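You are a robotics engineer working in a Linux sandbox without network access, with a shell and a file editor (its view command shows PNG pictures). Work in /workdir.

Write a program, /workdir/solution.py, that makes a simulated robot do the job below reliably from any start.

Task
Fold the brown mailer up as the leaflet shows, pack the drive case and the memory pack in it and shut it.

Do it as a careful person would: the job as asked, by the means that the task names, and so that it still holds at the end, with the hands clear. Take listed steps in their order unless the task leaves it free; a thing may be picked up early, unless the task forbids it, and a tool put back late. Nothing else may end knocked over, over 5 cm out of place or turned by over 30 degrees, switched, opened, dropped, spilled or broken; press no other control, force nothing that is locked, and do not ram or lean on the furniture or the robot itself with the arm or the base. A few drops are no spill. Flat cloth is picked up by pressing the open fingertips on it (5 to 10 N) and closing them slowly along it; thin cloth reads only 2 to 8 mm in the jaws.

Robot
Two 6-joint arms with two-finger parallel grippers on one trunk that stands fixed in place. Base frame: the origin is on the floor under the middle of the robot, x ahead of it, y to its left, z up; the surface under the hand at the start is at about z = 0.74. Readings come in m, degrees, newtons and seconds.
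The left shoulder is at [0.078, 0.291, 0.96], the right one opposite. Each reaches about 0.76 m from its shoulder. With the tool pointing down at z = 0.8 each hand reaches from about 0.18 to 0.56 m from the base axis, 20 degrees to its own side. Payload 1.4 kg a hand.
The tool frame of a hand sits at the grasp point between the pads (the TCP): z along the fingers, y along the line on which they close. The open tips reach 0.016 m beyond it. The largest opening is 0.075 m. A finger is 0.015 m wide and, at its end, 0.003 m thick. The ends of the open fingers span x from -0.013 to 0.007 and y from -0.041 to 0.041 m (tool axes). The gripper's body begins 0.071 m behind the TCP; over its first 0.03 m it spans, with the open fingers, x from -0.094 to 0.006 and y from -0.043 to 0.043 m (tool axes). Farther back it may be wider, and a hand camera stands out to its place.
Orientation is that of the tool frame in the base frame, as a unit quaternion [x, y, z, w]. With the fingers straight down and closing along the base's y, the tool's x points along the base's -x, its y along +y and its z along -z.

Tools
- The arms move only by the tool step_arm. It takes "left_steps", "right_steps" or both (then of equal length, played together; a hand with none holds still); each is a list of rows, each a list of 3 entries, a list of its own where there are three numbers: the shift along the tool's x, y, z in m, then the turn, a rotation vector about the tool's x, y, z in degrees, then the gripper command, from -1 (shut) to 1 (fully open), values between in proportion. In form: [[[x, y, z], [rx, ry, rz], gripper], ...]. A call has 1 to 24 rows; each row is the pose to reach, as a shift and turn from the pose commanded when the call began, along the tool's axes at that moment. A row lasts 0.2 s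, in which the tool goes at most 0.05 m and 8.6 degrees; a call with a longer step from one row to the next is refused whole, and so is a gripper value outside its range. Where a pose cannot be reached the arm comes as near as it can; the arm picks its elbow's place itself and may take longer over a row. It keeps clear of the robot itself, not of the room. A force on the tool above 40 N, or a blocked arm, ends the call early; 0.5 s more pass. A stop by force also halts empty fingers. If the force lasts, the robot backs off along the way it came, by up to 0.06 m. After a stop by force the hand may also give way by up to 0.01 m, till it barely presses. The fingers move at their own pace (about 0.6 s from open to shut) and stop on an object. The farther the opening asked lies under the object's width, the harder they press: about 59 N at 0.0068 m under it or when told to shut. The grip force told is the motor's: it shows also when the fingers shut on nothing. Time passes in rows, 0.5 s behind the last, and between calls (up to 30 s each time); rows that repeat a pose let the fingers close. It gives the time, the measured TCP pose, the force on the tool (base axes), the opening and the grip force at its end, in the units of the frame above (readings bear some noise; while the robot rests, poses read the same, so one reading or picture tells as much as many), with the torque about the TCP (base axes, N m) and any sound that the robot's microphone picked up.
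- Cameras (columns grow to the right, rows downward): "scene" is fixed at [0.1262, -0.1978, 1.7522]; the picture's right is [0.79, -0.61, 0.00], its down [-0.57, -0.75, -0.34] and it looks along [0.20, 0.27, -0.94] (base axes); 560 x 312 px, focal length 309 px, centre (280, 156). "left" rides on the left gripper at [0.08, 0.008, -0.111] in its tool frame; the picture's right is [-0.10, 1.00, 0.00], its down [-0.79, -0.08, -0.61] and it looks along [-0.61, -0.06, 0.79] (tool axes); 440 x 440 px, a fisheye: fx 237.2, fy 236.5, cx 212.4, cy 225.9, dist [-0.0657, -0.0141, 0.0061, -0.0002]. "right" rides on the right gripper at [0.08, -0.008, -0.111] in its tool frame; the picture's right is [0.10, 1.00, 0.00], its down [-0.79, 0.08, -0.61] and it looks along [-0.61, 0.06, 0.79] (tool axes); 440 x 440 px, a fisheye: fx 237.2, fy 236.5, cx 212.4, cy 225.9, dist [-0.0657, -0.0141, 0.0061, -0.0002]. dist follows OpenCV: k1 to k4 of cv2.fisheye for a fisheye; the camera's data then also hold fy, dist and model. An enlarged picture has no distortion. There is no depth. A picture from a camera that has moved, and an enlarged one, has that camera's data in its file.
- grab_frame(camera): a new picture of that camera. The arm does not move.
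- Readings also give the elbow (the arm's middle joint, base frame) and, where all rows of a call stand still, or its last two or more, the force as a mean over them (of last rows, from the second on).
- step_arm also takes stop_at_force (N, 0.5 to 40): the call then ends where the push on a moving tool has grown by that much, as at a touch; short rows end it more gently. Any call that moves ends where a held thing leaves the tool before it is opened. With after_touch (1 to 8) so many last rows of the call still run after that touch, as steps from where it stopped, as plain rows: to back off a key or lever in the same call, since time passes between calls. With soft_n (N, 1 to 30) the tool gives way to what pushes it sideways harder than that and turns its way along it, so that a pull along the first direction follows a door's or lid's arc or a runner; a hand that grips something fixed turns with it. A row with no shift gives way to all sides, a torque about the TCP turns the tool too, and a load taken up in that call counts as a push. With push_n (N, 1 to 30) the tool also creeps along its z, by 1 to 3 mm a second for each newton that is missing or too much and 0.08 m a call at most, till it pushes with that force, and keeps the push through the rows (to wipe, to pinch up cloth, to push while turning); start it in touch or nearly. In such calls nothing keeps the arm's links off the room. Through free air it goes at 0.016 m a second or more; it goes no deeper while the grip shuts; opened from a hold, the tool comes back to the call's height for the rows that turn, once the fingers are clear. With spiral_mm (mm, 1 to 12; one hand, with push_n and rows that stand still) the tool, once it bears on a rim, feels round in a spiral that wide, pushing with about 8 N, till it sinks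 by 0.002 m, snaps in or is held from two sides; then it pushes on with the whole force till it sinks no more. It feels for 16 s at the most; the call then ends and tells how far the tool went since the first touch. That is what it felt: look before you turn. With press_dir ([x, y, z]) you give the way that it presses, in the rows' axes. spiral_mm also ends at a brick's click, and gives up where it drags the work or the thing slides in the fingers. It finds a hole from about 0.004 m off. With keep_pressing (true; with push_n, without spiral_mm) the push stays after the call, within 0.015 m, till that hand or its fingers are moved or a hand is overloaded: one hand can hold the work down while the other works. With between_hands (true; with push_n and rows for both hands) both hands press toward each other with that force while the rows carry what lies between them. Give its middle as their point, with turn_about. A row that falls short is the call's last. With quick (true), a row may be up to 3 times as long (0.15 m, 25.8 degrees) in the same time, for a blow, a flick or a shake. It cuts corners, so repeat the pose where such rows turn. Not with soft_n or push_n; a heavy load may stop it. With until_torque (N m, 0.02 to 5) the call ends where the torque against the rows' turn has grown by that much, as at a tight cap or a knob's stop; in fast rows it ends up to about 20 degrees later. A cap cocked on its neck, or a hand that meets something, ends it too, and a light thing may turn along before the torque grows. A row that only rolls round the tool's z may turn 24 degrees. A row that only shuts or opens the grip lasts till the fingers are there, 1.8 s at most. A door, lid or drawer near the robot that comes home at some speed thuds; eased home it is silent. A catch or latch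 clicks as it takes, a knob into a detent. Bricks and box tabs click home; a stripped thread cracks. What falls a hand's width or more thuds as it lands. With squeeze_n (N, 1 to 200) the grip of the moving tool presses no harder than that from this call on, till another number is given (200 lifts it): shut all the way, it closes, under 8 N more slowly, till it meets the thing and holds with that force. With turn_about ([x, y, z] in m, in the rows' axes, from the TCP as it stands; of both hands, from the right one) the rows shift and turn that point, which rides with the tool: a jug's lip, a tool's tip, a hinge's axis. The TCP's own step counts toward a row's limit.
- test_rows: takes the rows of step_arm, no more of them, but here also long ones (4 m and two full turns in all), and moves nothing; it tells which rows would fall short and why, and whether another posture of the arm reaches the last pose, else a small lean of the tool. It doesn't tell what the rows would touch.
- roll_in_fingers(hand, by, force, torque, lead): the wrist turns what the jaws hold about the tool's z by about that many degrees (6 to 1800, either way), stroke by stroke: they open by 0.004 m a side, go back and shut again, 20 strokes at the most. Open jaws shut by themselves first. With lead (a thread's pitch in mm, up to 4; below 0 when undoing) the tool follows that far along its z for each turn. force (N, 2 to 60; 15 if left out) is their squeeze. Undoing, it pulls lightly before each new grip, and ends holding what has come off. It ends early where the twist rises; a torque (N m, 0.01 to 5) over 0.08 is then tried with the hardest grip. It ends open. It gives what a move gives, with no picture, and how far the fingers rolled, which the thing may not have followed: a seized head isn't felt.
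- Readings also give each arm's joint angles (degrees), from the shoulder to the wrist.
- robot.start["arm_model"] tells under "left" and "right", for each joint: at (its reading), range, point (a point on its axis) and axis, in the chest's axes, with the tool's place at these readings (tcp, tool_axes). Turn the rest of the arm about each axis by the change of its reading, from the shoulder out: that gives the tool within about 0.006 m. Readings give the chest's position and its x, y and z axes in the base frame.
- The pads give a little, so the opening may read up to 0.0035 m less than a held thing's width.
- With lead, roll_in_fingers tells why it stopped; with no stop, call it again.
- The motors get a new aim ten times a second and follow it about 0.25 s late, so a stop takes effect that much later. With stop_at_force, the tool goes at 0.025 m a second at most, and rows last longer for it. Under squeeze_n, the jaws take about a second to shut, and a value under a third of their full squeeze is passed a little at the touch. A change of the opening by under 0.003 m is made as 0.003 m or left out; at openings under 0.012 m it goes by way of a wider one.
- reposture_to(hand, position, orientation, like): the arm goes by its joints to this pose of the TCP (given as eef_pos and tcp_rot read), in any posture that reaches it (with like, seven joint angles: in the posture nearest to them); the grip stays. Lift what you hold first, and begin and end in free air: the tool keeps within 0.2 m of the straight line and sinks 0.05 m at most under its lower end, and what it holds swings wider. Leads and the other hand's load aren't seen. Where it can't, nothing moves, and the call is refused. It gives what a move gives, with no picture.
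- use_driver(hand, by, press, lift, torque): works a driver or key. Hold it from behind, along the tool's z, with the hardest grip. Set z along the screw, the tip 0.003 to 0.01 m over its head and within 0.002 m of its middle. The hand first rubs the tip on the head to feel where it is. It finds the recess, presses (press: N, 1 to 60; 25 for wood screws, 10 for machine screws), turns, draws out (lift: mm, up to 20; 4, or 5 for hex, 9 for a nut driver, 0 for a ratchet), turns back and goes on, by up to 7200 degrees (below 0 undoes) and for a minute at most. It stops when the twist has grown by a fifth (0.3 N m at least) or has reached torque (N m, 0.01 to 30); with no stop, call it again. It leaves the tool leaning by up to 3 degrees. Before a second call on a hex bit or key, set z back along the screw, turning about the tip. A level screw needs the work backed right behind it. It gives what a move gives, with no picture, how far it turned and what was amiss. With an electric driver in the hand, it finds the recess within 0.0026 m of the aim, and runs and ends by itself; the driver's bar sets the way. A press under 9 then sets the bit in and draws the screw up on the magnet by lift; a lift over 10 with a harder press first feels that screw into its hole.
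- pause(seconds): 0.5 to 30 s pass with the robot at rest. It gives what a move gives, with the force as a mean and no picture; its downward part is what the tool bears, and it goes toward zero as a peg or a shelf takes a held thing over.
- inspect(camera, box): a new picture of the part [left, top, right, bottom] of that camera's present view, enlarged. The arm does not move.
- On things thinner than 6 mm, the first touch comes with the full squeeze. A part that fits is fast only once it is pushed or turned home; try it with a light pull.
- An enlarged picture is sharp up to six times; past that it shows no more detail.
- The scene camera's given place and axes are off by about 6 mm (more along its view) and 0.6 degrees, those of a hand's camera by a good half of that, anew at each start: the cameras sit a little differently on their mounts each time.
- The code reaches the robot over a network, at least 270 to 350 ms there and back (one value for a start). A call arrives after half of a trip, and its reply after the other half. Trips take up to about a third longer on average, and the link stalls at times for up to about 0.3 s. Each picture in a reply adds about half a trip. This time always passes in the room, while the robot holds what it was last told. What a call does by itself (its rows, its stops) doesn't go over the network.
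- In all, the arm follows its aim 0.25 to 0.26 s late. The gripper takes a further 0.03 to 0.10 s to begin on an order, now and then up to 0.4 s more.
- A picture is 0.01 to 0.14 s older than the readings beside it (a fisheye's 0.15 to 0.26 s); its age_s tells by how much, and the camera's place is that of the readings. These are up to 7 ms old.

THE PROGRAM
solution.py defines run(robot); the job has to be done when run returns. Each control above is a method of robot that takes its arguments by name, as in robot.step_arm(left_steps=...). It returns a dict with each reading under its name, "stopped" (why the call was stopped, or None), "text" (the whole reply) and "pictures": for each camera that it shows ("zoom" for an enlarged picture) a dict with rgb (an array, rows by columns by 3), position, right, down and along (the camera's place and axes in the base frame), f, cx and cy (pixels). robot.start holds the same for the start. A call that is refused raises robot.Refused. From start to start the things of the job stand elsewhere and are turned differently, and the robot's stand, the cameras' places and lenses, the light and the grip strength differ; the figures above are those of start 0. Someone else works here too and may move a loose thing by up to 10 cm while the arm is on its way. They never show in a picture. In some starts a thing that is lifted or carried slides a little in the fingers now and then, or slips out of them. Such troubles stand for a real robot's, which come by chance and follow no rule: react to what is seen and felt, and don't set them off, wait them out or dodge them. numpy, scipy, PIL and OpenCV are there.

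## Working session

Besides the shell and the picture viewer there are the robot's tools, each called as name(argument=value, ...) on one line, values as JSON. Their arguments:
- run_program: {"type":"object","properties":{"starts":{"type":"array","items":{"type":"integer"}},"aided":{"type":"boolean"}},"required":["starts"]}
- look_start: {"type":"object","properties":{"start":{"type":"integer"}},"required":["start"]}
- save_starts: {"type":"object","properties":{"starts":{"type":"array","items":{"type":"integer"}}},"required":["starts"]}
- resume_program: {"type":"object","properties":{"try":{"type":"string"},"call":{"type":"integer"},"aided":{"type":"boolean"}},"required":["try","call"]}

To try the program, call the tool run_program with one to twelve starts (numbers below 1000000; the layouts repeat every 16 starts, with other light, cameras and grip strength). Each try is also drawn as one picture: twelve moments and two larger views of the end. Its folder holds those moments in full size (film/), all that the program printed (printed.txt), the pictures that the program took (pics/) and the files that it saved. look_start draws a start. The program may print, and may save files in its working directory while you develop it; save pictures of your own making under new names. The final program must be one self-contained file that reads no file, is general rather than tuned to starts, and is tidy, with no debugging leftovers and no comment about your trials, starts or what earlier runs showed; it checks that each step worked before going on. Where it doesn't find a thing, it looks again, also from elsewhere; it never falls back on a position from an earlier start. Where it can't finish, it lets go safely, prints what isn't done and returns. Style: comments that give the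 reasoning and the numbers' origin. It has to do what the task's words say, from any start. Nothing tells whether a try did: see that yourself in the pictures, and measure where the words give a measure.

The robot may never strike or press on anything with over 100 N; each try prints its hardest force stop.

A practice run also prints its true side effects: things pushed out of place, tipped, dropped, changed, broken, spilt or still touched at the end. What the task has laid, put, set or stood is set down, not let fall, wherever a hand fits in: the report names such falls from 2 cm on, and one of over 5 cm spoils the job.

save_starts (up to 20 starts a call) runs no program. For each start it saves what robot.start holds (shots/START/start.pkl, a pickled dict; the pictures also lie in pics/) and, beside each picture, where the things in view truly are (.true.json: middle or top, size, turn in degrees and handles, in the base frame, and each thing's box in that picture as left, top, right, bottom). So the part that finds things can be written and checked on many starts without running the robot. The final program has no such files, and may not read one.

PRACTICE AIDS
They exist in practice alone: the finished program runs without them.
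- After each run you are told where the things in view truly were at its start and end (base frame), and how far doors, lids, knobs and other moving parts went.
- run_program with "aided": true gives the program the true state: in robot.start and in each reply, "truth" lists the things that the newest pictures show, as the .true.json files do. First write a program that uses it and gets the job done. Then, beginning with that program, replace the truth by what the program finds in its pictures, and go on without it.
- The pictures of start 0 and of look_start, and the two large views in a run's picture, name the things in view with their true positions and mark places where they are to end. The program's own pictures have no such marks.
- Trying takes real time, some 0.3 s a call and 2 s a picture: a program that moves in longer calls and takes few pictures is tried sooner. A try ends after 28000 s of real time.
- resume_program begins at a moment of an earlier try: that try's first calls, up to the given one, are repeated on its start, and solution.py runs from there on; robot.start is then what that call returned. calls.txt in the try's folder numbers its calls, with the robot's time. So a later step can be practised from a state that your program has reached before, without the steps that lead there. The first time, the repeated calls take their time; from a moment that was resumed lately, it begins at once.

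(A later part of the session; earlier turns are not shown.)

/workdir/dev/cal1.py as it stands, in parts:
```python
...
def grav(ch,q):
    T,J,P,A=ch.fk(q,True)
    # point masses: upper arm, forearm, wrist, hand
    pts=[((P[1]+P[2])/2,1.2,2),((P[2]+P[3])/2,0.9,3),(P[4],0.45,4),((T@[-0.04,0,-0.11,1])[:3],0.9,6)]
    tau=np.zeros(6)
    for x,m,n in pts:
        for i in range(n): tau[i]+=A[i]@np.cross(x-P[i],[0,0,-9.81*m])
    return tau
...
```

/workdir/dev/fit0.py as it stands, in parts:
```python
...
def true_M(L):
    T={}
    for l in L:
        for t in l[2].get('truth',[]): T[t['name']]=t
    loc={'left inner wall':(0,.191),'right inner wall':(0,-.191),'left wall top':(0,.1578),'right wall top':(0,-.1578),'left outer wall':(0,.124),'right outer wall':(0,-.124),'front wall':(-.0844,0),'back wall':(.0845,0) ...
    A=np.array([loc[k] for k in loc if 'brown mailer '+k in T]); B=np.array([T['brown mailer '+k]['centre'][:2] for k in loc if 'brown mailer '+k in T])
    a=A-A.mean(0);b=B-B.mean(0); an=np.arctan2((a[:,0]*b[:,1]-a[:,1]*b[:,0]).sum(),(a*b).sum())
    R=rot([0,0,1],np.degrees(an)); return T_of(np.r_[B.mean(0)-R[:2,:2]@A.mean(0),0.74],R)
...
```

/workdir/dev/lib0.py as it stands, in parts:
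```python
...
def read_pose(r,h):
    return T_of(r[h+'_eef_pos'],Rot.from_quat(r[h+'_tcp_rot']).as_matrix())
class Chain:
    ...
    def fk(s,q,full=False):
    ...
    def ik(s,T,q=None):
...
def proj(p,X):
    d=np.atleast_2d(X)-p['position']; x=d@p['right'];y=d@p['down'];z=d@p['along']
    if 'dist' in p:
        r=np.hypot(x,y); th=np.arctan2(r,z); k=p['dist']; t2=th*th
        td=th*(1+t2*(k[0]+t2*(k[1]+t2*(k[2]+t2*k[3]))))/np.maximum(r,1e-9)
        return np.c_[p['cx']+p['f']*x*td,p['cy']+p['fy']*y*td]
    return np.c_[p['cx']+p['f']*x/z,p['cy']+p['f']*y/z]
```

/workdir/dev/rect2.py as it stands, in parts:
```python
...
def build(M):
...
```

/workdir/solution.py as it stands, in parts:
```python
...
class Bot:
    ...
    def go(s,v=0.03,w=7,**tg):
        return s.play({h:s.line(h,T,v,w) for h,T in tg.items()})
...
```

```bash
cd /workdir; cat > dev/cal3.py <<'EOF'
import sys; sys.path.insert(0,'dev')
src=open('dev/cal1.py').read().split('for st in D:')[0]; exec(src)
for st in (7,12,0,4):
    S=pickle.load(open(f'shots/{st}/start.pkl','rb'))
    L=pickle.load(open(f'runs/005_start{st}/log.pkl','rb'))
    for h in('left','right'):
        ch=Chain(S['arm_model'][h],np.array([0,0,0.96]))
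        LA=[];TA=[];G=[];DQ=[];prev=None
        for l in L:
            if l[0]=='pic_'+h:
                r=l[2]; q=ch.ik(read_pose(r,h),np.radians(np.array(r[h+'_joint angles'])[[0,1,3,4,5,6]]))[0]
                qc=ch.ik(l[1][h],q)[0]; J=ch.fk(q,True)[1]
                if prev is not None:
                    LA.append(qc-q); TA.append(J.T@np.r_[r.get(h+'_mean force',r[h+'_ft_force']),r[h+'_ft_torque']]); G.append(grav(ch,q)); DQ.append(qc-prev)
                prev=qc
        LA,TA,G,DQ=map(np.array,(LA,TA,G,DQ))
        print(st,h,'kp',(-(LA*TA).sum(0)/(LA*LA).sum(0)).round(0),'corr',np.round([np.corrcoef(LA[:,j],TA[:,j])[0,1] for j in range(6)],2))
        o=[]
        for j in range(6):
            k=abs(DQ[:,j])>0.04
            s=np.sign(DQ[k,j]); A=np.c_[s,s*abs(G[k,j]),G[k,j]] if j else s[:,None]
            c=np.linalg.lstsq(A.T@A+1e-2*np.eye(A.shape[1]),A.T@np.degrees(LA[k,j]),rcond=None)[0]; o.append(f'{c.round(2)}±{np.std(A@c-np.degrees(LA[k,j])):.2f}')
        print('    ',' '.join(o))
print(G.mean(0),G.std(0))
EOF
python3 dev/cal3.py
```

```text
7 left kp [  8. -16.  51. -39.   2.   5.] corr [-0.26  0.79 -0.88  0.74 -0.25 -0.51]
     [0.26]±0.13 [-0.01  0.1  -0.  ]±0.18 [-0.    0.14 -0.02]±0.27 [ 0.29  0.27 -0.2 ]±0.26 [ 0.44  0.05 -0.13]±0.11 [ 0.46 -0.3   0.01]±0.18
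7 right kp [ 18. -13.  58. -32.   2.   5.] corr [-0.43  0.74 -0.89  0.65 -0.21 -0.47]
     [0.24]±0.15 [ 0.31  0.08 -0.02]±0.15 [ 1.03 -0.11  0.  ]±0.28 [ 0.39  0.03 -0.19]±0.26 [ 0.44 -0.15 -0.27]±0.13 [ 0.48  0.47 -0.37]±0.17
12 left kp [ 14.  -8.  37. -18.   3.   2.] corr [-0.35  0.44 -0.71  0.29 -0.39 -0.32]
     [0.24]±0.18 [0.49 0.04 0.01]±0.29 [-1.63  0.49 -0.03]±0.42 [ 0.51 -0.25  0.1 ]±0.30 [ 0.3   1.33 -0.1 ]±0.11 [ 0.46  0.32 -0.23]±0.24
12 right kp [ 29. -11.  54. -36.  -1.   4.] corr [-0.51  0.68 -0.83  0.61  0.11 -0.43]
     [0.08]±0.21 [-0.07  0.1  -0.02]±0.22 [-0.04  0.13  0.  ]±0.35 [ 0.27 -0.17 -0.37]±0.31 [ 0.34  0.19 -0.64]±0.18 [ 0.41 -0.14 -0.9 ]±0.25
0 left kp [  5. -16.  52. -20.   2.   2.] corr [-0.27  0.83 -0.72  0.27 -0.21 -0.27]
     [0.27]±0.15 [ 0.31  0.05 -0.  ]±0.24 [-0.61  0.26 -0.02]±0.34 [0.35 0.01 0.26]±0.29 [ 0.37  0.7  -0.5 ]±0.11 [ 0.48 -0.39 -0.15]±0.21
0 right kp [ 26. -13.  57. -24.   3.   2.] corr [-0.43  0.64 -0.76  0.39 -0.31 -0.17]
     [0.18]±0.11 [ 0.5   0.04 -0.01]±0.19 [ 1.55 -0.24 -0.01]±0.33 [ 0.44 -0.11 -0.18]±0.31 [ 0.45  0.14 -0.39]±0.11 [0.42 0.23 0.87]±0.18
4 left kp [  9.  -7.  49. -28.   2.   4.] corr [-0.3   0.34 -0.8   0.46 -0.34 -0.41]
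     [0.26]±0.13 [-0.16  0.12 -0.  ]±0.15 [-0.6   0.26 -0.03]±0.27 [0.15 0.31 0.  ]±0.32 [ 0.45 -0.15 -0.76]±0.17 [ 0.4  -1.02  0.48]±0.15
4 right kp [ 20. -17.  55. -25.   2.   3.] corr [-0.37  0.82 -0.81  0.49 -0.22 -0.26]
     [0.18]±0.15 [0.31 0.05 0.  ]±0.21 [-0.65  0.27 -0.03]±0.30 [ 0.36 -0.01 -0.41]±0.28 [0.34 0.82 0.18]±0.11 [ 0.44  0.75 -0.1 ]±0.18
[ 0.      8.0356  4.3715  0.335   0.025  -0.0021] [0.     1.5665 0.2917 0.3358 0.1514 0.0106]
```

```bash
cd /workdir; cat > dev/tip0.py <<'EOF'
import sys; sys.path.insert(0,'dev')
from lib0 import *
import cv2
out=[]
for st,h in ((0,'left'),(3,'left'),(3,'right'),(9,'right'),(13,'left'),(10,'left')):
    S=pickle.load(open(f'shots/{st}/start.pkl','rb')); p=S['pictures'][h]; T=read_pose(S,h); k=4
    im=cv2.resize((255*(p['rgb']/255.)**0.6).astype(np.uint8),None,fx=k,fy=k,interpolation=cv2.INTER_CUBIC)
    for sg in(1,-1):
        P=np.array([(6.5,67.5,-62),(6.5,44,-11),(6.5,39.7,16),(6.5,37.5,16),(-5,37.5,16),(-30,37.5,-10)])*[1,sg,1]/1000
        P=np.vstack([np.linspace(a,b,8) for a,b in zip(P[:-1],P[1:])])
        for u in proj(p,P@T[:3,:3].T+T[:3,3]): cv2.circle(im,(int(u[0]*k),int(u[1]*k)),1,(255,0,0),-1)
    out.append(im[180*k:280*k,110*k:320*k])
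cv2.imwrite('pics/m.png',np.vstack([np.hstack(out[i:i+2]) for i in(0,2,4)])[:,:,::-1])
EOF
python3 dev/tip0.py
```

```text
(no output)
```

View /workdir/pics/m.png

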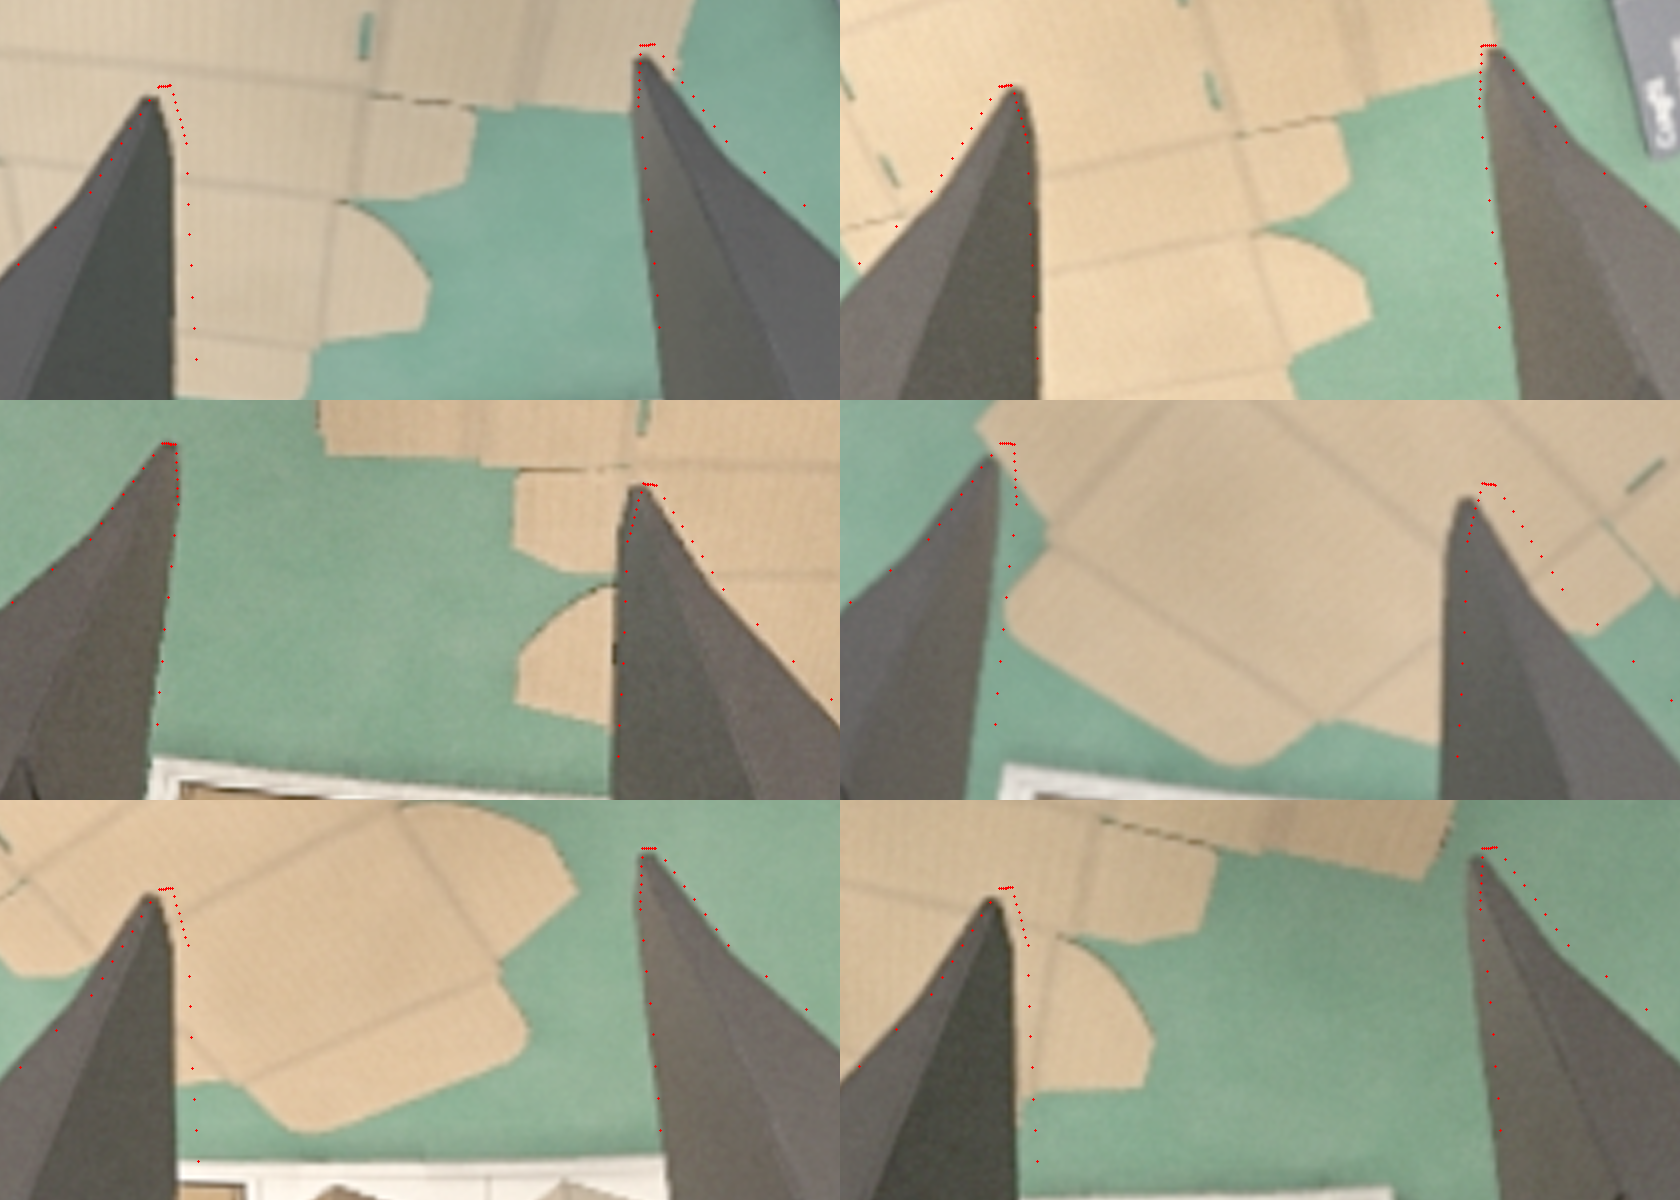

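```bash
cd /workdir; mkdir -p dev/src
cat > dev/src/10_geom.py <<'EOF'
import cv2
import numpy as np
from scipy.ndimage import map_coordinates
from scipy.spatial.transform import Rotation

# Lengths are in mm throughout; metres appear only where the robot is spoken to.
TABLE = 740.0
X, Y, Z = np.eye(3)


class Failed(Exception):
    """A step could not be made to work."""


# ------------------------------------------------------------------ geometry

def unit(v):
    v = np.asarray(v, float)
    return v / np.linalg.norm(v, axis=-1, keepdims=True)


def cross(a, b):
    """np.cross without its overhead, which would dominate the arm's kinematics."""
    return a[..., [1, 2, 0]] * b[..., [2, 0, 1]] - a[..., [2, 0, 1]] * b[..., [1, 2, 0]]


def spin(v):
    """Rotation matrix of a rotation vector (radians)."""
    a = np.sqrt(v @ v)
    if a < 1e-12:
        return np.eye(3)
    x, y, z = v / a
    k = np.array([[0, -z, y], [z, 0, -x], [-y, x, 0]])
    return np.eye(3) + np.sin(a) * k + (1 - np.cos(a)) * k @ k


def rot(axis, deg):
    return spin(unit(axis) * np.radians(deg))


def rotvec(R):
    v = np.array([R[2, 1] - R[1, 2], R[0, 2] - R[2, 0], R[1, 0] - R[0, 1]]) / 2
    s, c = np.sqrt(v @ v), (np.trace(R) - 1) / 2
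    if c < -0.9:
        return Rotation.from_matrix(R).as_rotvec()
    return v if s < 1e-9 else v * np.arctan2(s, c) / s


def pose(p=(0, 0, 0), R=None):
    T = np.eye(4)
    T[:3, 3] = p
    if R is not None:
        T[:3, :3] = R
    return T


def twist(d):
    """Pose from a shift and a rotation vector."""
    return pose(d[:3], spin(d[3:]))


def inv(T):
    return pose(-T[:3, :3].T @ T[:3, 3], T[:3, :3].T)


def apply(T, P):
    return np.asarray(P, float) @ T[:3, :3].T + T[:3, 3]


def gap(A, B):
    """Shift and rotation vector, in the outer frame's axes, that take pose A to pose B."""
    return np.r_[B[:3, 3] - A[:3, 3], rotvec(B[:3, :3] @ A[:3, :3].T)]


def blend(A, B, f):
    d = gap(A, B) * f
    return pose(A[:3, 3] + d[:3], spin(d[3:]) @ A[:3, :3])


def apart(A, B):
    """Distance (mm) and angle (degrees) between two poses."""
    d = gap(A, B)
    return np.linalg.norm(d[:3]), np.degrees(np.linalg.norm(d[3:]))


def on_table(x, y, yaw):
    return pose((x, y, TABLE), rot(Z, yaw))


def wrap(deg, period=360):
    return (deg + period / 2) % period - period / 2


def along_edges(chains, step):
    """Evenly spaced points on polylines, with the direction of the line at each."""
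    points, ways = [], []
    for chain in chains:
        for a, b in zip(np.array(chain[:-1], float), np.array(chain[1:], float)):
            n = max(1, int(np.linalg.norm(b - a) / step))
            points += [a + (b - a) * (i + 0.5) / n for i in range(n)]
            ways += [unit(b - a)] * n
    return np.array(points), np.array(ways)


EOF
cat > dev/src/20_arm.py <<'EOF'
# ------------------------------------------------------------------ the arms

DEG = np.pi / 180
JOINTS = [0, 1, 3, 4, 5, 6]      # the third of the seven listed joints does not exist


class Arm:
    """One arm: the kinematics that its readings follow, and where it truly is.

    The readings come from the motors. The true hand differs from them by what `error` holds:
    the place of the arm's foot (6), the joints' zeros (6), the camera's seat on the hand (6),
    the joints' sag per N m of weight (6) and their play (6). It is fitted anew at each start.
    """
    FOOT, ZERO, SEAT, SAG, PLAY = (slice(6 * i, 6 * i + 6) for i in range(5))
    # Usual values and spreads of the errors; the seat's are those given for the hand cameras.
    USUAL = np.r_[np.zeros(18), np.array([0, .05, .10, .3, .3, 0]) * DEG,
                  np.array([.17, .05, .02, .13, .08, .05]) * DEG]
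    SPREAD = np.r_[[12] * 3, [.7 * DEG] * 3, [2.5 * DEG] * 6, [3.5] * 3, [.35 * DEG] * 3,
                   np.array([.001, .03, .08, .2, .3, .001]) * DEG, [.04 * DEG] * 6]
    # A moving joint trails its command by its friction over its stiffness.
    FRICTION = np.array([.24, .76, .56, .40, .44, .44]) * DEG
    STIFFNESS = np.array([80, 80, 80, 10, 10, 10])                   # N m / rad

    def __init__(self, name, start):
        self.name, self.side = name, 1 if name == "left" else -1
        model, chest = start["arm_model"][name], np.array(start["chest position"])
        self.home = np.radians(model["at"])[JOINTS]
        self.low, self.high = np.radians(model["range"])[JOINTS].T
        self.points = (np.array(model["point"])[JOINTS] + chest) * 1000
        self.axes = unit(np.array(model["axis"])[JOINTS])
        self.tool = pose((model["tcp"] + chest) * 1000,
                         Rotation.from_matrix(np.array(model["tool_axes"]).T).as_matrix())
        self.mount = inv(self.tool) @ stated_pose(start["pictures"][name])
        self.error = self.USUAL.copy()
        self.q = self.home.copy()           # motor angles as last read
        self.aim = self.home.copy()         # motor angles wanted at the end of the last move
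        self.sent = self.home.copy()        # motor angles commanded to get there
        self.way = np.zeros(6)              # the way each joint last went
        self.goal = self.tool.copy()        # true pose wanted at the end of the last move
        self.load = np.zeros(3)             # force (N) with which the hand is meant to press
        self.grip, self.opening = 1.0, start[name + "_opening"] * 1000

    def chain(self, q):
        """Tool pose, joint points and joint axes of the ideal arm."""
        R, t, points, axes = np.eye(3), np.zeros(3), np.empty((6, 3)), np.empty((6, 3))
        for i in range(6):
            points[i], axes[i] = R @ self.points[i] + t, R @ self.axes[i]
            R = R @ spin(self.axes[i] * (q[i] - self.home[i]))
            t = points[i] - R @ self.points[i]
        return pose(t, R) @ self.tool, points, axes

    def jacobian(self, q):
        T, points, axes = self.chain(q)
        return T, np.vstack([cross(axes, T[:3, 3] - points).T, axes.T])

    def weight_torques(self, q):
        """N m on each joint from point masses (kg) for upper arm, forearm, wrist and hand."""
        T, points, axes = self.chain(q)
        masses = (((points[1] + points[2]) / 2, 1.2, 2), ((points[2] + points[3]) / 2, 0.9, 3),
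                  (points[4], 0.45, 4), (apply(T, (-40, 0, -110)), 0.9, 6))
        torque = np.zeros(6)
        for at, kg, n in masses:
            torque[:n] -= 9.81e-3 * kg * cross(axes[:n], at - points[:n])[:, 2]
        return torque

    def bend(self, q, way, error, torque=None):
        """How far the links are from the motors' angles."""
        torque = self.weight_torques(q) if torque is None else torque
        # Play is taken up behind the motion in the big joints, by the hand's weight in the wrist.
        slack = np.r_[-way[:3], np.tanh(torque[3:] / 0.05)]
        return error[self.ZERO] + error[self.SAG] * torque + error[self.PLAY] * slack

    @staticmethod
    def foot(error):
        middle = pose((400, 0, TABLE))      # turned about the work, so shifts and turns decouple
        return middle @ twist(error[Arm.FOOT]) @ inv(middle)

    def true_pose(self, q=None, way=None, error=None, torque=None):
        q, way = self.q if q is None else q, self.way if way is None else way
        error = self.error if error is None else error
        return self.foot(error) @ self.chain(q + self.bend(q, way, error, torque))[0]

    def camera_seat(self, error=None):
        return self.mount @ twist((self.error if error is None else error)[self.SEAT])

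    def ideal_angles(self, T, q, margin=0.0):
        """Angles near q that put the ideal arm at T, and by how much (about mm) it misses."""
        weight = np.array([1, 1, 1, 200, 200, 200])
        for _ in range(40):
            now, J = self.jacobian(q)
            miss, J = gap(now, T) * weight, J * weight[:, None]
            step = np.linalg.solve(J.T @ J + 20 * np.eye(6), J.T @ miss)
            new = np.clip(q + step * min(1, 0.35 / (np.abs(step).max() + 1e-12)),
                          self.low + margin, self.high - margin)
            done, q = np.abs(new - q).max() < 2e-5, new
            if done:
                break
        return q, np.linalg.norm(miss)

    def angles_for(self, T, q, way=None):
        """Motor angles near q that truly put the hand at T, and the miss."""
        way = self.way if way is None else way
        links, miss = self.ideal_angles(inv(self.foot(self.error)) @ T, q, -0.2)
        q = links - self.bend(links, way, self.error)
        inside = np.clip(q, self.low + DEG, self.high - DEG)
        return inside, miss + 200 * np.abs(inside - q).max()

    def read(self, reply):
        """Motor angles from the rounded joint and pose readings together."""
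        q = np.radians(reply[self.name + "_joint angles"])[JOINTS]
        T = pose(np.array(reply[self.name + "_eef_pos"]) * 1000,
                 Rotation.from_quat(reply[self.name + "_tcp_rot"]).as_matrix())
        now, J = self.jacobian(q)
        weight = 1 / np.array([.15, .15, .15, 6e-4, 6e-4, 6e-4])
        J = J * weight[:, None]
        self.q = q + np.linalg.solve(J.T @ J + np.eye(6) / (.03 * DEG) ** 2,
                                     J.T @ (gap(now, T) * weight))
        self.opening = reply[self.name + "_opening"] * 1000
        self.force = np.array(reply[self.name + "_ft_force"])

    def command_for(self, T, load):
        """Motor command that brings the hand to T next, pressing with `load` (N) at the tips.

        Each joint is led by its friction in the way it has to go, so that it does not trail.
        """
        q, miss = self.angles_for(T, self.aim)
        turn = q - self.aim
        way = np.where(np.abs(turn) > 0.04 * DEG, np.sign(turn), self.way)
        q = q + self.error[self.PLAY] * np.r_[(way - self.way)[:3], 0, 0, 0]
        self.aim, self.way, self.goal, self.load = q, way, T, np.asarray(load, float)
        return q + 0.85 * self.FRICTION * way + self.give(q, self.load), miss

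    def give(self, q, load):
        """Turn of the soft joints under a force at the fingertips."""
        T, points, axes = self.chain(q)
        lever = cross(axes, apply(T, (0, 0, TIP)) - points) / 1000
        return lever @ load / self.STIFFNESS


EOF
cat > dev/src/30_view.py <<'EOF'
# ------------------------------------------------------------------ pictures

TIP = 16.0      # the fingertips end this far beyond the tool's origin


def stated_pose(picture):
    axes = np.array([picture["right"], picture["down"], picture["along"]], float).T
    return pose(np.array(picture["position"]) * 1000, Rotation.from_matrix(axes).as_matrix())


class View:
    """A picture with its lens and the best known pose of its camera."""

    def __init__(self, picture, camera=None):
        self.lens, self.rgb = picture, np.asarray(picture["rgb"])
        self.camera = stated_pose(picture) if camera is None else camera
        smooth = cv2.GaussianBlur(self.rgb.astype(np.float32), (0, 0), 0.6)
        self.light = smooth.sum(2)
        self.red = smooth[..., 0] - smooth[..., 1]      # above zero on card, below on the mat

    def project(self, P, camera=None):
        lens = self.lens
        x, y, z = apply(inv(self.camera if camera is None else camera), np.atleast_2d(P)).T
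        if "dist" in lens:
            r, k = np.hypot(x, y), lens["dist"]
            a = np.arctan2(r, z)
            a2 = a * a
            s = a * (1 + a2 * (k[0] + a2 * (k[1] + a2 * (k[2] + a2 * k[3])))) / (r + 1e-9)
        else:
            s = 1 / np.maximum(z, 1e-3)
        return np.c_[lens["cx"] + lens["f"] * x * s, lens["cy"] + lens.get("fy", lens["f"]) * y * s]

    @staticmethod
    def sample(image, uv):
        """Values at picture coordinates, in which a pixel's middle is at 0.5."""
        return map_coordinates(image, [uv[..., 1] - .5, uv[..., 0] - .5], order=1, cval=0)

    def across(self, P, way, out, camera=None):
        """Where edge points appear, and the normal of the edge there on the side of `out`."""
        uv = self.project(P, camera)
        t = self.project(P + way, camera) - uv
        n = unit(np.c_[t[:, 1], -t[:, 0]] + 1e-9)
        return uv, n * np.sign(((self.project(P + out, camera) - uv) * n).sum(1))[:, None]


def strongest_step(profile, allowed, offsets, least):
    """Place of the steepest allowed fall in each profile, sampled every half pixel."""
    fall = profile[:, 4:-8] - profile[:, 8:-4]
    offsets = offsets[6:-6]
    score = np.where(allowed, fall, 0) * (1 - 0.3 * (offsets / offsets[-1]) ** 2)
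    rows, k = np.arange(len(fall)), score.argmax(1)
    found = (score[rows, k] > least) & (k > 0) & (k < len(offsets) - 1)
    k = np.clip(k, 1, len(offsets) - 2)
    a, b, c = fall[rows, k - 1], fall[rows, k], fall[rows, k + 1]
    return offsets[k] + 0.5 * np.clip((a - c) / np.minimum(2 * (a - 2 * b + c), -1e-6), -1, 1), found


def card_edges(view, uv, n, reach):
    """How far along n from uv brown card gives way to green mat, and where it does at all."""
    offsets = np.arange(-reach - 3, reach + 3.01, 0.5)
    at = uv[:, None] + offsets[None, :, None] * n[:, None]
    red = view.sample(view.red, at)
    hue = red / (view.sample(view.light, at) + 60)
    return strongest_step(red, (hue[:, :-12] > 0.02) & (hue[:, 12:] < -0.025), offsets, 10)


def finger_edges(view, uv, n, reach):
    """The same for a dark finger against anything lighter."""
    offsets = np.arange(-reach - 3, reach + 3.01, 0.5)
    light = view.sample(view.light, uv[:, None] + offsets[None, :, None] * n[:, None])
    return strongest_step(-light, light[:, :-12] < 0.75 * light[:, 12:], offsets, 25)


def solve_robust(residual, x, steps, pull, scale, rounds=4):
    """Gauss-Newton that lets residuals far over `scale` go.

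    `pull` is the prior as (mean, spread). Returns the solution, its information matrix and
    the residuals.
    """
    mean, spread = pull
    for _ in range(rounds):
        r = residual(x)
        J = np.array([(residual(x + d) - r) / d.sum() for d in np.diag(steps)]).T
        weighted = J / (scale ** 2 + r ** 2)[:, None]
        info = weighted.T @ J
        x = x - np.linalg.solve(info + np.diag(spread ** -2.0),
                                weighted.T @ r + (x - mean) / spread ** 2)
    return x, info, residual(x)


EOF
cat > dev/tip1.py <<'EOF'
import glob,pickle
for f in ('10_geom','20_arm','30_view'): exec(open(f'dev/src/{f}.py').read())
np.set_printoptions(precision=2,suppress=True,linewidth=200)
# fit a parametric finger outline together with each start's camera seat
def outline(m):
    # m: tip x, tip z, tip thickness, thickness at knee, z of knee, thickness at -50, slant x at z=10, slant x at z=-10, x of straight side at -50
    P=[];W=[];O=[]
    for sg in(1,-1):
        for a,b,n,o in (((m[0],m[2],m[1]-2),(m[0],m[3],-9),6,(0,1,0)),((m[0],m[4],-16),(m[0],m[5],-45),6,(0,1,0)),((m[6],0,9),(m[7],0,-25),10,(0,-1,0)),((m[0],m[8],m[1]),(m[0],m[8]+.3,m[1]),3,(0,0,1))):
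            a=(np.array(a)+[0,37.5,0])*[1,sg,1];b=(np.array(b)+[0,37.5,0])*[1,sg,1]
            P+=list(np.linspace(a,b,n));W+=[unit(b-a)]*n;O+=[np.array(o)*[1,sg,1]]*n
    return np.array(P),np.array(W),np.array(O,float)
m=np.array([6,15,2.4,6,8.5,21,-11,-45,1.0])
Vs=[]
for st in range(16):
    S=pickle.load(open(f'shots/{st}/start.pkl','rb'))
    for h in('left','right'):
        a=Arm(h,S); Vs.append([View(S['pictures'][h],a.mount),a.mount,np.zeros(6),st,h])
sp=Arm.SPREAD[Arm.SEAT]
for it in range(6):
    P,W,O=outline(m); obs=[]
    for v in Vs:
        for reach in ((12,6,3,2) if it==0 else (3,2)):
            uv,n=v[0].across(P,W,O,v[1]@twist(v[2])); e,ok=finger_edges(v[0],uv,n,reach)
            tg=(uv*n).sum(1)+e
            f=lambda x:((v[0].project(P,v[1]@twist(x))*n).sum(1)-tg)[ok]
            v[2],info,r=solve_robust(f,v[2],np.r_[[1e-2]*3,[1e-4]*3],(np.zeros(6),sp),max(.3,reach/6))
        v.append(0); v[5]=(ok.sum(),np.median(abs(r)))
        if ok.sum()>35 and np.median(abs(r))<0.5: obs.append((v,n,tg,ok))
    def g(x):
        P=outline(x[:9])[0]
        return np.concatenate([((v[0].project(P,v[1]@twist(x[9+6*i:15+6*i]))*n).sum(1)-tg)[ok] for i,(v,n,tg,ok) in enumerate(obs)])
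    x0=np.r_[m,np.concatenate([o[0][2] for o in obs])]
    x,_,r=solve_robust(g,x0,np.r_[[1e-2]*9,np.tile(np.r_[[1e-2]*3,[1e-4]*3],len(obs))],(np.r_[m,np.zeros(6*len(obs))],np.r_[[.3,.3],[5]*7,np.tile(sp,len(obs))]),.3,2)
    m=x[:9]
    for i,o in enumerate(obs): o[0][2]=x[9+6*i:15+6*i]
    A=np.array([o[0][2] for o in obs]); print(len(obs),m,np.median(abs(r)),A.mean(0)[:3],np.degrees(A.mean(0)[3:]),A.std(0)[:3],np.degrees(A.std(0)[3:]))
for v in Vs:
    if v[3] in(7,12,0,4): print(v[3:6],v[2][:3],np.degrees(v[2][3:]))
EOF
time python3 dev/tip1.py
```

```text
24 [  6.15  14.83   2.46   6.36   8.66  20.77 -13.14 -35.92   2.72] 0.0870182250305902 [-0.59  0.01  1.56] [0.02 0.11 0.01] [2.   2.08 3.03] [0.21 0.15 0.16]
25 [  6.36  14.35   2.65   6.44   8.99  21.09 -14.14 -36.82   3.28] 0.09606987335871509 [-0.41 -0.7   2.76] [0.05 0.03 0.06] [1.87 2.06 3.4 ] [0.21 0.13 0.14]
25 [  6.54  13.62   3.06   6.73   9.6   21.66 -15.04 -37.53   2.84] 0.09149231617710996 [-0.53 -1.64  3.69] [0.08 0.08 0.04] [1.97 2.03 3.36] [0.18 0.11 0.13]
25 [  6.69  12.91   3.13   6.75   9.57  21.62 -14.98 -37.27   4.38] 0.11206879618094945 [-0.47 -1.72  3.61] [0.08 0.06 0.06] [2.08 2.06 3.41] [0.17 0.14 0.15]
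24 [  6.8   12.09   3.5    6.95  10.05  22.07 -15.67 -37.93   3.94] 0.09999539740199737 [-0.62 -2.43  4.07] [0.1  0.14 0.01] [1.97 2.1  3.02] [0.18 0.12 0.15]
24 [  6.89  11.1    3.79   7.16  10.4   22.4  -16.28 -38.33   4.53] 0.12337816031572402 [-0.41 -3.04  4.78] [0.11 0.07 0.06] [1.95 2.09 2.98] [0.18 0.16 0.11]
[0, 'left', (np.int64(50), np.float64(0.12434435994721582))] [ 2.11 -3.77  6.08] [ 0.15 -0.05 -0.14]
[0, 'right', (np.int64(48), np.float64(0.1111763681913942))] [ 0.45 -5.45  5.29] [0.17 0.19 0.08]
[4, 'left', (np.int64(50), np.float64(0.1169618370975627))] [-4.22 -2.82  2.99] [ 0.22 -0.13  0.15]
[4, 'right', (np.int64(50), np.float64(0.1678111337090087))] [-2.43 -1.44  5.31] [0.31 0.23 0.13]
[7, 'left', (np.int64(25), np.float64(0.08727763420927204))] [-0.25 -5.97  0.75] [ 0.18 -0.05  0.35]
[7, 'right', (np.int64(50), np.float64(0.1259025056341727))] [-0.8  -2.22  4.21] [0.36 0.32 0.1 ]
[12, 'left', (np.int64(35), np.float64(0.0991641903521554))] [-1.8  -2.73 12.88] [ 0.12 -0.06  0.17]
[12, 'right', (np.int64(50), np.float64(0.2058302020433942))] [0.3  0.12 4.24] [-0.32  0.08  0.17]
real	0m3.516s
user	0m4.693s
sys	0m0.124s
```

```bash
cd /workdir; cat > dev/src/40_mailer.py <<'EOF'
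# ------------------------------------------------------------------ the mailer

# The mailer's frame lies under the middle of its floor: x toward the lid, y to the left, z up.
# Sizes were measured on rectified pictures of the flat blank.
THICK = 2.8


def mirrored(half):
    return half + [(x, -y) for x, y in reversed(half)]


def make_panels():
    """name: (parent, a point of the crease, the crease's axis, outline in the flat blank)."""
    ear = [(57.3, 90), (57.3, 135.8), (61.2, 139.8), (97, 139.8), (111.2, 114.8), (112.7, 90)]
    panels = {
        "floor": (None, None, None, mirrored([(-54, 93), (54, 93)])),
        "front": ("floor", (-54, 0), Y, mirrored(
            [(-104, 1), (-105.5, 5.5), (-109.5, 9.5), (-115, 11), (-115, 90.2), (-54, 90.2)])),
        "back": ("floor", (54, 0), -Y, mirrored([(54, 90.2), (115.2, 90.2)])),
        "lid": ("back", (115.2, 0), -Y, mirrored([(115.2, 82.3), (219.5, 82.3)])),
        "flap": ("lid", (219.5, 0), -Y, mirrored(
            [(219.5, 77.3), (252, 77.3), (260, 75.7), (267.6, 70.5), (272, 63.3), (273.7, 55.5)])),
    }
    for s in (1, -1):
        for name, parent, y, outline in (
                ("front ear", "front", 90, [(-x, y) for x, y in reversed(ear)]),
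                ("back ear", "back", 90, ear),
                ("outer", "floor", 93, [(-55.4, 93), (-55.4, 154.4), (55.4, 154.4), (55.4, 93)]),
                ("top", ("outer", s), 154.2, [(-51.3, 154.2), (-51, 161), (51, 161), (51.3, 154.2)]),
                ("inner", ("top", s), 161, [(-51, 161), (-48.2, 219.8), (48.2, 219.8), (51, 161)]),
                ("wing", "lid", 82, [(118, 82), (119, 90.5), (123, 99.6), (128.4, 107.4),
                                     (136.9, 116.1), (148.6, 125.4), (162, 133.7), (194.3, 133.7),
                                     (212.7, 82)])):
            panels[name, s] = (parent, (0, s * y), s * X, [(x, s * y) for x, y in outline[::s]])
    return panels


PANELS = make_panels()


class Mailer:
    """Where the mailer lies and how far each crease is folded (degrees; 90 in the shut box)."""

    def __init__(self, place):
        self.place = np.array(place, float)         # x, y, and the turn about z in degrees
        self.fold = {name: 0.0 for name in PANELS if name != "floor"}

    @property
    def frame(self):
        return on_table(*self.place)

    def panel_poses(self, changes=None, frame=None):
        """For each panel, the pose that takes points of the flat blank to where they are now."""
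        fold = {**self.fold, **(changes or {})}
        poses = {"floor": self.frame if frame is None else frame}
        for name, (parent, at, axis, _) in PANELS.items():
            if parent:
                R, at = spin(axis * fold[name] * DEG), np.r_[at, THICK / 2]
                poses[name] = poses[parent] @ pose(at - R @ at, R)
        return poses


def rim_samples(step=4.0):
    """Points on the flat blank's rim, the way the rim runs there, and its outward normal."""
    solids = [np.float32(p[3]) for p in PANELS.values()]
    points, ways = along_edges([p[3] + p[3][:1] for p in PANELS.values()], step)
    out = np.c_[-ways[:, 1], ways[:, 0]]
    free = [all(cv2.pointPolygonTest(s, tuple(p + n * d), False) < 0 for s in solids for d in (1, 4))
            for p, n in zip(points, out)]
    return tuple(np.c_[a[free], np.zeros(sum(free))] for a in (points, ways, out))


RIM = rim_samples()
POSE_STEPS = np.r_[[1e-2] * 3, [1e-4] * 3]


def rim_targets(view, camera, reach):
    """Rim points of the flat blank, seen from `camera` in its frame, and the edges found."""
    P, way, out = RIM
    turned_away = ((camera[:3, 3] - P) * out).sum(1) < 0    # then the upper corner is the outline
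    P = P + np.outer(turned_away * THICK, Z)
    uv, n = view.across(P, way, out, camera)
    shift, found = card_edges(view, uv, n, reach)
    return P[found], n[found], ((uv * n).sum(1) + shift)[found]


def camera_from_blank(view, camera, reaches=(24, 16, 10, 6, 4, 3, 3)):
    """The camera's pose in the flat blank's frame, its information matrix, and the fit's count."""
    info, count = np.zeros((6, 6)), 0
    for reach in reaches:
        P, n, target = rim_targets(view, camera, reach)
        if len(P) < 30:
            return camera, info, 0
        x, info, r = solve_robust(
            lambda x: (view.project(P, camera @ twist(x)) * n).sum(1) - target, np.zeros(6),
            POSE_STEPS, (np.zeros(6), np.r_[[8] * 3, [4 * DEG] * 3]), max(0.5, reach / 6), 3)
        camera, count = camera @ twist(x), int((np.abs(r) < 0.7).sum())
    return camera, info, count


def finger_outline():
    """Points on the outline of the open fingers, as the hand's own camera sees it (tool frame)."""
    lines = (((6.1, 2.45, 13), (6.1, 6.35, -9), 6, Y), ((6.1, 8.65, -16), (6.1, 20.8, -45), 6, Y),
             ((-13.1, 0, 9), (-35.9, 0, -25), 10, -Y), ((6.1, 0.8, 15), (6.1, 1.2, 15), 3, Z))
    rows = [(p * (1, s, 1), unit(np.subtract(b, a)) * (1, s, 1), out * (1, s, 1))
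            for s in (1, -1) for a, b, n, out in lines for p in np.linspace(a, b, n) + 37.5 * Y]
    return tuple(np.array(column) for column in zip(*rows))


def seat_from_fingers(arm, views):
    """The camera's seat error from pictures of the wide open fingers, with its information."""
    P, way, out = finger_outline()
    x, prior = np.zeros(6), (np.zeros(6), Arm.SPREAD[Arm.SEAT])
    for reach in (12, 6, 3, 2, 2):
        uv, n = views[0].across(P, way, out, arm.mount @ twist(x))
        shifts = np.ma.array([np.ma.array(shift, mask=~found) for shift, found in
                              (finger_edges(view, uv, n, reach) for view in views)])
        shift = np.ma.median(shifts, 0)
        ok, target = ~np.ma.getmaskarray(shift), (uv * n).sum(1) + shift.filled(0)
        x, info, _ = solve_robust(
            lambda x: ((views[0].project(P, arm.mount @ twist(x)) * n).sum(1) - target)[ok],
            x, POSE_STEPS, prior, max(0.4, reach / 6))
    return x, info


def whitener(info, floor):
    """Matrix that scales a 6-vector by its uncertainty: that of `info`, plus `floor`."""
    cover = np.linalg.inv(info + np.diag(1e-4 / floor ** 2)) + np.diag(floor ** 2)
    return np.linalg.cholesky(np.linalg.inv(cover)).T


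def fit_arms(arms, sights, seats, place, place_spread):
    """Fit both arms' errors and the blank's place to sights of the flat blank.

    A sight is (arm, motor angles, ways, camera pose in the blank's frame, information).
    """
    size = len(Arm.USUAL)
    floor = np.r_[[.3] * 3, [.06 * DEG] * 3]        # what the model of the arm leaves unexplained
    rows = [(arm, q, way, arm.weight_torques(q), inv(camera), whitener(info, floor))
            for arm, q, way, camera, info in sights]

    def residual(x):
        errors = {arm: x[3 + i * size:3 + (i + 1) * size] for i, arm in enumerate(arms)}
        to_blank, r = inv(on_table(*x[:3])), []
        for arm, q, way, torque, from_seen, white in rows:
            e = errors[arm]
            D = from_seen @ to_blank @ arm.true_pose(q, way, e, torque) @ arm.camera_seat(e)
            r.append(white @ gap(np.eye(4), D))
        for arm, (seat, info) in seats.items():
            r.append(whitener(info, floor / 3) @ (errors[arm][Arm.SEAT] - seat))
        return np.concatenate(r) / 3        # so that the robust fit lets go from 3 sigma on

    spread = np.r_[place_spread, np.tile(Arm.SPREAD, len(arms))]
    prior = np.r_[place, np.tile(Arm.USUAL, len(arms))], 3 * spread
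    x = np.concatenate([place] + [arm.error for arm in arms])
    for scale in (30, 4, 1):
        x, _, r = solve_robust(lambda x: residual(x) / scale, x, spread / 100,
                               (prior[0], prior[1] * scale), 1, 1 if scale > 1 else 2)
    for i, arm in enumerate(arms):
        arm.error = x[3 + i * size:3 + (i + 1) * size]
    return x[:3], 3 * r


EOF
cat > dev/cal4.py <<'EOF'
import glob,pickle,sys,time
sys.path.insert(0,'dev')
from fit0 import true_M
for f in ('10_geom','20_arm','30_view','40_mailer'): exec(open(f'dev/src/{f}.py').read())
np.set_printoptions(precision=2,suppress=True,linewidth=220)
print(len(RIM[0]))
D=pickle.load(open('dev/cal.pkl','rb')); E=[]
def mm(T): T=T.copy(); T[:3,3]*=1000; return T
for st in (7,12,0,4):
    S=pickle.load(open(f'shots/{st}/start.pkl','rb')); L=pickle.load(open(f'runs/005_start{st}/log.pkl','rb')); M=mm(true_M(L))
    place=np.r_[M[:2,3],np.degrees(np.arctan2(M[1,0],M[0,0]))]
    arms={h:Arm(h,S) for h in('left','right')}; sights=[]
    for l,d in zip([l for l in L if l[0] in('pic_left','pic_right')],D[st]):
        a=arms[d['h']]; v=View(l[2]['pictures'][a.name]); a.read(l[2]); q=a.ideal_angles(v.camera@inv(a.mount),a.q)[0]
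        qc=a.ideal_angles(mm(l[1][a.name]),q)[0]
        C,info,n=camera_from_blank(v,inv(M)@mm(d['C']),(4,3,3))
        if n>120: sights.append((a,q,np.tanh((qc-q)/0.002),C,info))
    seats={a:seat_from_fingers(a,[View(S['pictures'][h])]) for h,a in arms.items()}
    t=time.time(); p,r=fit_arms(list(arms.values()),sights,{},place,np.array([.3,.3,.1])); print(st,len(sights),time.time()-t,'rms',r.reshape(-1,6).std(0))
    for a in arms.values():
        e=a.error; E.append(e)
        print('  foot',e[:3],e[3:6]/DEG,'zero',e[6:12]/DEG,'seat',e[12:15],e[15:18]/DEG,'fing',seats[a][0][:3],seats[a][0][3:]/DEG)
    # cross validation with few pictures
    full={a:a.error.copy() for a in arms.values()}
    for n in (4,6,10):
        for a in arms.values(): a.error=Arm.USUAL.copy()
        sub=[s for a in arms.values() for s in [s for s in sights if s[0] is a][:n]]
        p,r=fit_arms(list(arms.values()),sub,seats,place,np.array([.3,.3,.1]))
        for a in arms.values():
            d=np.array([gap(a.true_pose(q,w),M@C@inv(a.camera_seat()))[:3] for b,q,w,C,i in sights if b is a]); print('     n',n,a.name,'rms',np.sqrt((d**2).mean(0)),end='')
        print()
E=np.array(E)/DEG; print(E.mean(0)[18:],E.std(0)[18:],sep='\n')
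EOF
time python3 dev/cal4.py
```

```text
402
7 60 2.200576066970825 rms [0.96 1.2  1.08 0.99 0.99 1.11]
  foot [ 2.05 -0.59  4.75] [-0.01 -0.88 -0.02] zero [-0.02  0.01  0.6  -1.3   0.1   0.25] seat [-1.01 -2.71 -4.21] [-0.1   0.28  0.23] fing [-0.91 -3.49 -0.68] [0.03 0.06 0.26]
  foot [10.88  5.36 -1.61] [-0.01 -0.19  0.12] zero [ 0.49 -0.69  0.35  1.85  2.22 -2.39] seat [-0.17  1.96 -1.48] [0.07 0.09 0.01] fing [-0.46  1.22  0.96] [0.43 0.16 0.11]
     n 4 left rms [0.59 0.76 0.54]     n 4 right rms [0.8  0.82 0.46]
     n 6 left rms [0.56 0.56 0.4 ]     n 6 right rms [0.91 0.82 0.49]
     n 10 left rms [0.45 0.44 0.38]     n 10 right rms [0.66 0.68 0.43]
12 59 2.132016181945801 rms [5.49 2.3  2.52 1.23 2.3  2.22]
  foot [ 7.99 -1.42  0.41] [-0.17 -0.64 -0.12] zero [ 0.18  0.03 -0.31  1.34  0.96  0.83] seat [-1.65  0.48  7.93] [-0.33 -0.12 -0.07] fing [-1.79 -0.11 10.03] [ 0.01 -0.04  0.15]
  foot [20.07  0.8  -7.8 ] [-0.32 -0.29  0.31] zero [-0.38 -1.18  0.25  4.64 -0.9  -2.88] seat [ 0.06  3.53 -0.81] [-0.63  0.14  0.03] fing [-0.38  3.25  0.9 ] [-0.43  0.27 -0.  ]
     n 4 left rms [1.5  1.7  0.86]     n 4 right rms [3.03 2.12 0.71]
     n 6 left rms [0.64 0.95 0.63]     n 6 right rms [2.85 1.95 0.53]
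     n 10 left rms [0.47 0.7  0.56]     n 10 right rms [2.96 1.88 0.59]
0 60 2.2326719760894775 rms [1.19 0.81 1.08 0.85 1.02 1.1 ]
  foot [7.49 0.45 1.73] [ 0.   -0.76 -0.11] zero [-0.35 -0.    0.22  0.67 -0.82  1.75] seat [2.08 0.01 0.28] [-0.    0.03 -0.08] fing [ 1.9  -0.45  2.95] [ 0.21  0.03 -0.21]
  foot [-5.25  1.87  3.16] [ 0.07 -0.85 -0.04] zero [ 1.21 -0.43  0.43 -2.5   3.79  2.76] seat [ 0.67 -1.67 -0.45] [-0.09  0.04  0.08] fing [ 0.53 -2.3   1.88] [0.08 0.15 0.09]
     n 4 left rms [0.65 0.99 0.66]     n 4 right rms [0.46 0.65 0.4 ]
     n 6 left rms [0.65 0.87 0.35]     n 6 right rms [0.45 0.59 0.39]
     n 10 left rms [0.5  0.82 0.33]     n 10 right rms [0.43 0.58 0.37]
4 60 2.262866258621216 rms [1.26 1.18 1.19 1.06 0.94 1.03]
  foot [14.51 -2.94  3.45] [ 0.09 -1.19 -0.21] zero [ 0.27  0.61  0.13  1.86  0.71 -3.24] seat [-4.01  0.48 -3.35] [-0.19 -0.15  0.07] fing [-4.56  0.12 -0.57] [-0.02  0.02  0.07]
  foot [9.86 3.14 1.36] [-0.09 -1.19  0.12] zero [ 0.21 -0.14  0.29  0.88  1.55  0.33] seat [-2.14  2.54 -0.9 ] [0.13 0.12 0.15] fing [-2.44  1.63  1.61] [0.11 0.19 0.08]
     n 4 left rms [1.07 1.08 0.68]     n 4 right rms [0.77 1.   0.7 ]
     n 6 left rms [0.87 0.98 0.75]     n 6 right rms [0.71 0.94 0.43]
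     n 10 left rms [0.8  0.74 0.65]     n 10 right rms [0.42 0.56 0.39]
[0.   0.06 0.05 0.39 0.42 0.   0.16 0.05 0.01 0.11 0.09 0.08]
[0.   0.02 0.02 0.07 0.14 0.   0.02 0.01 0.01 0.03 0.01 0.02]
real	0m18.718s
user	0m20.247s
sys	0m0.267s
```

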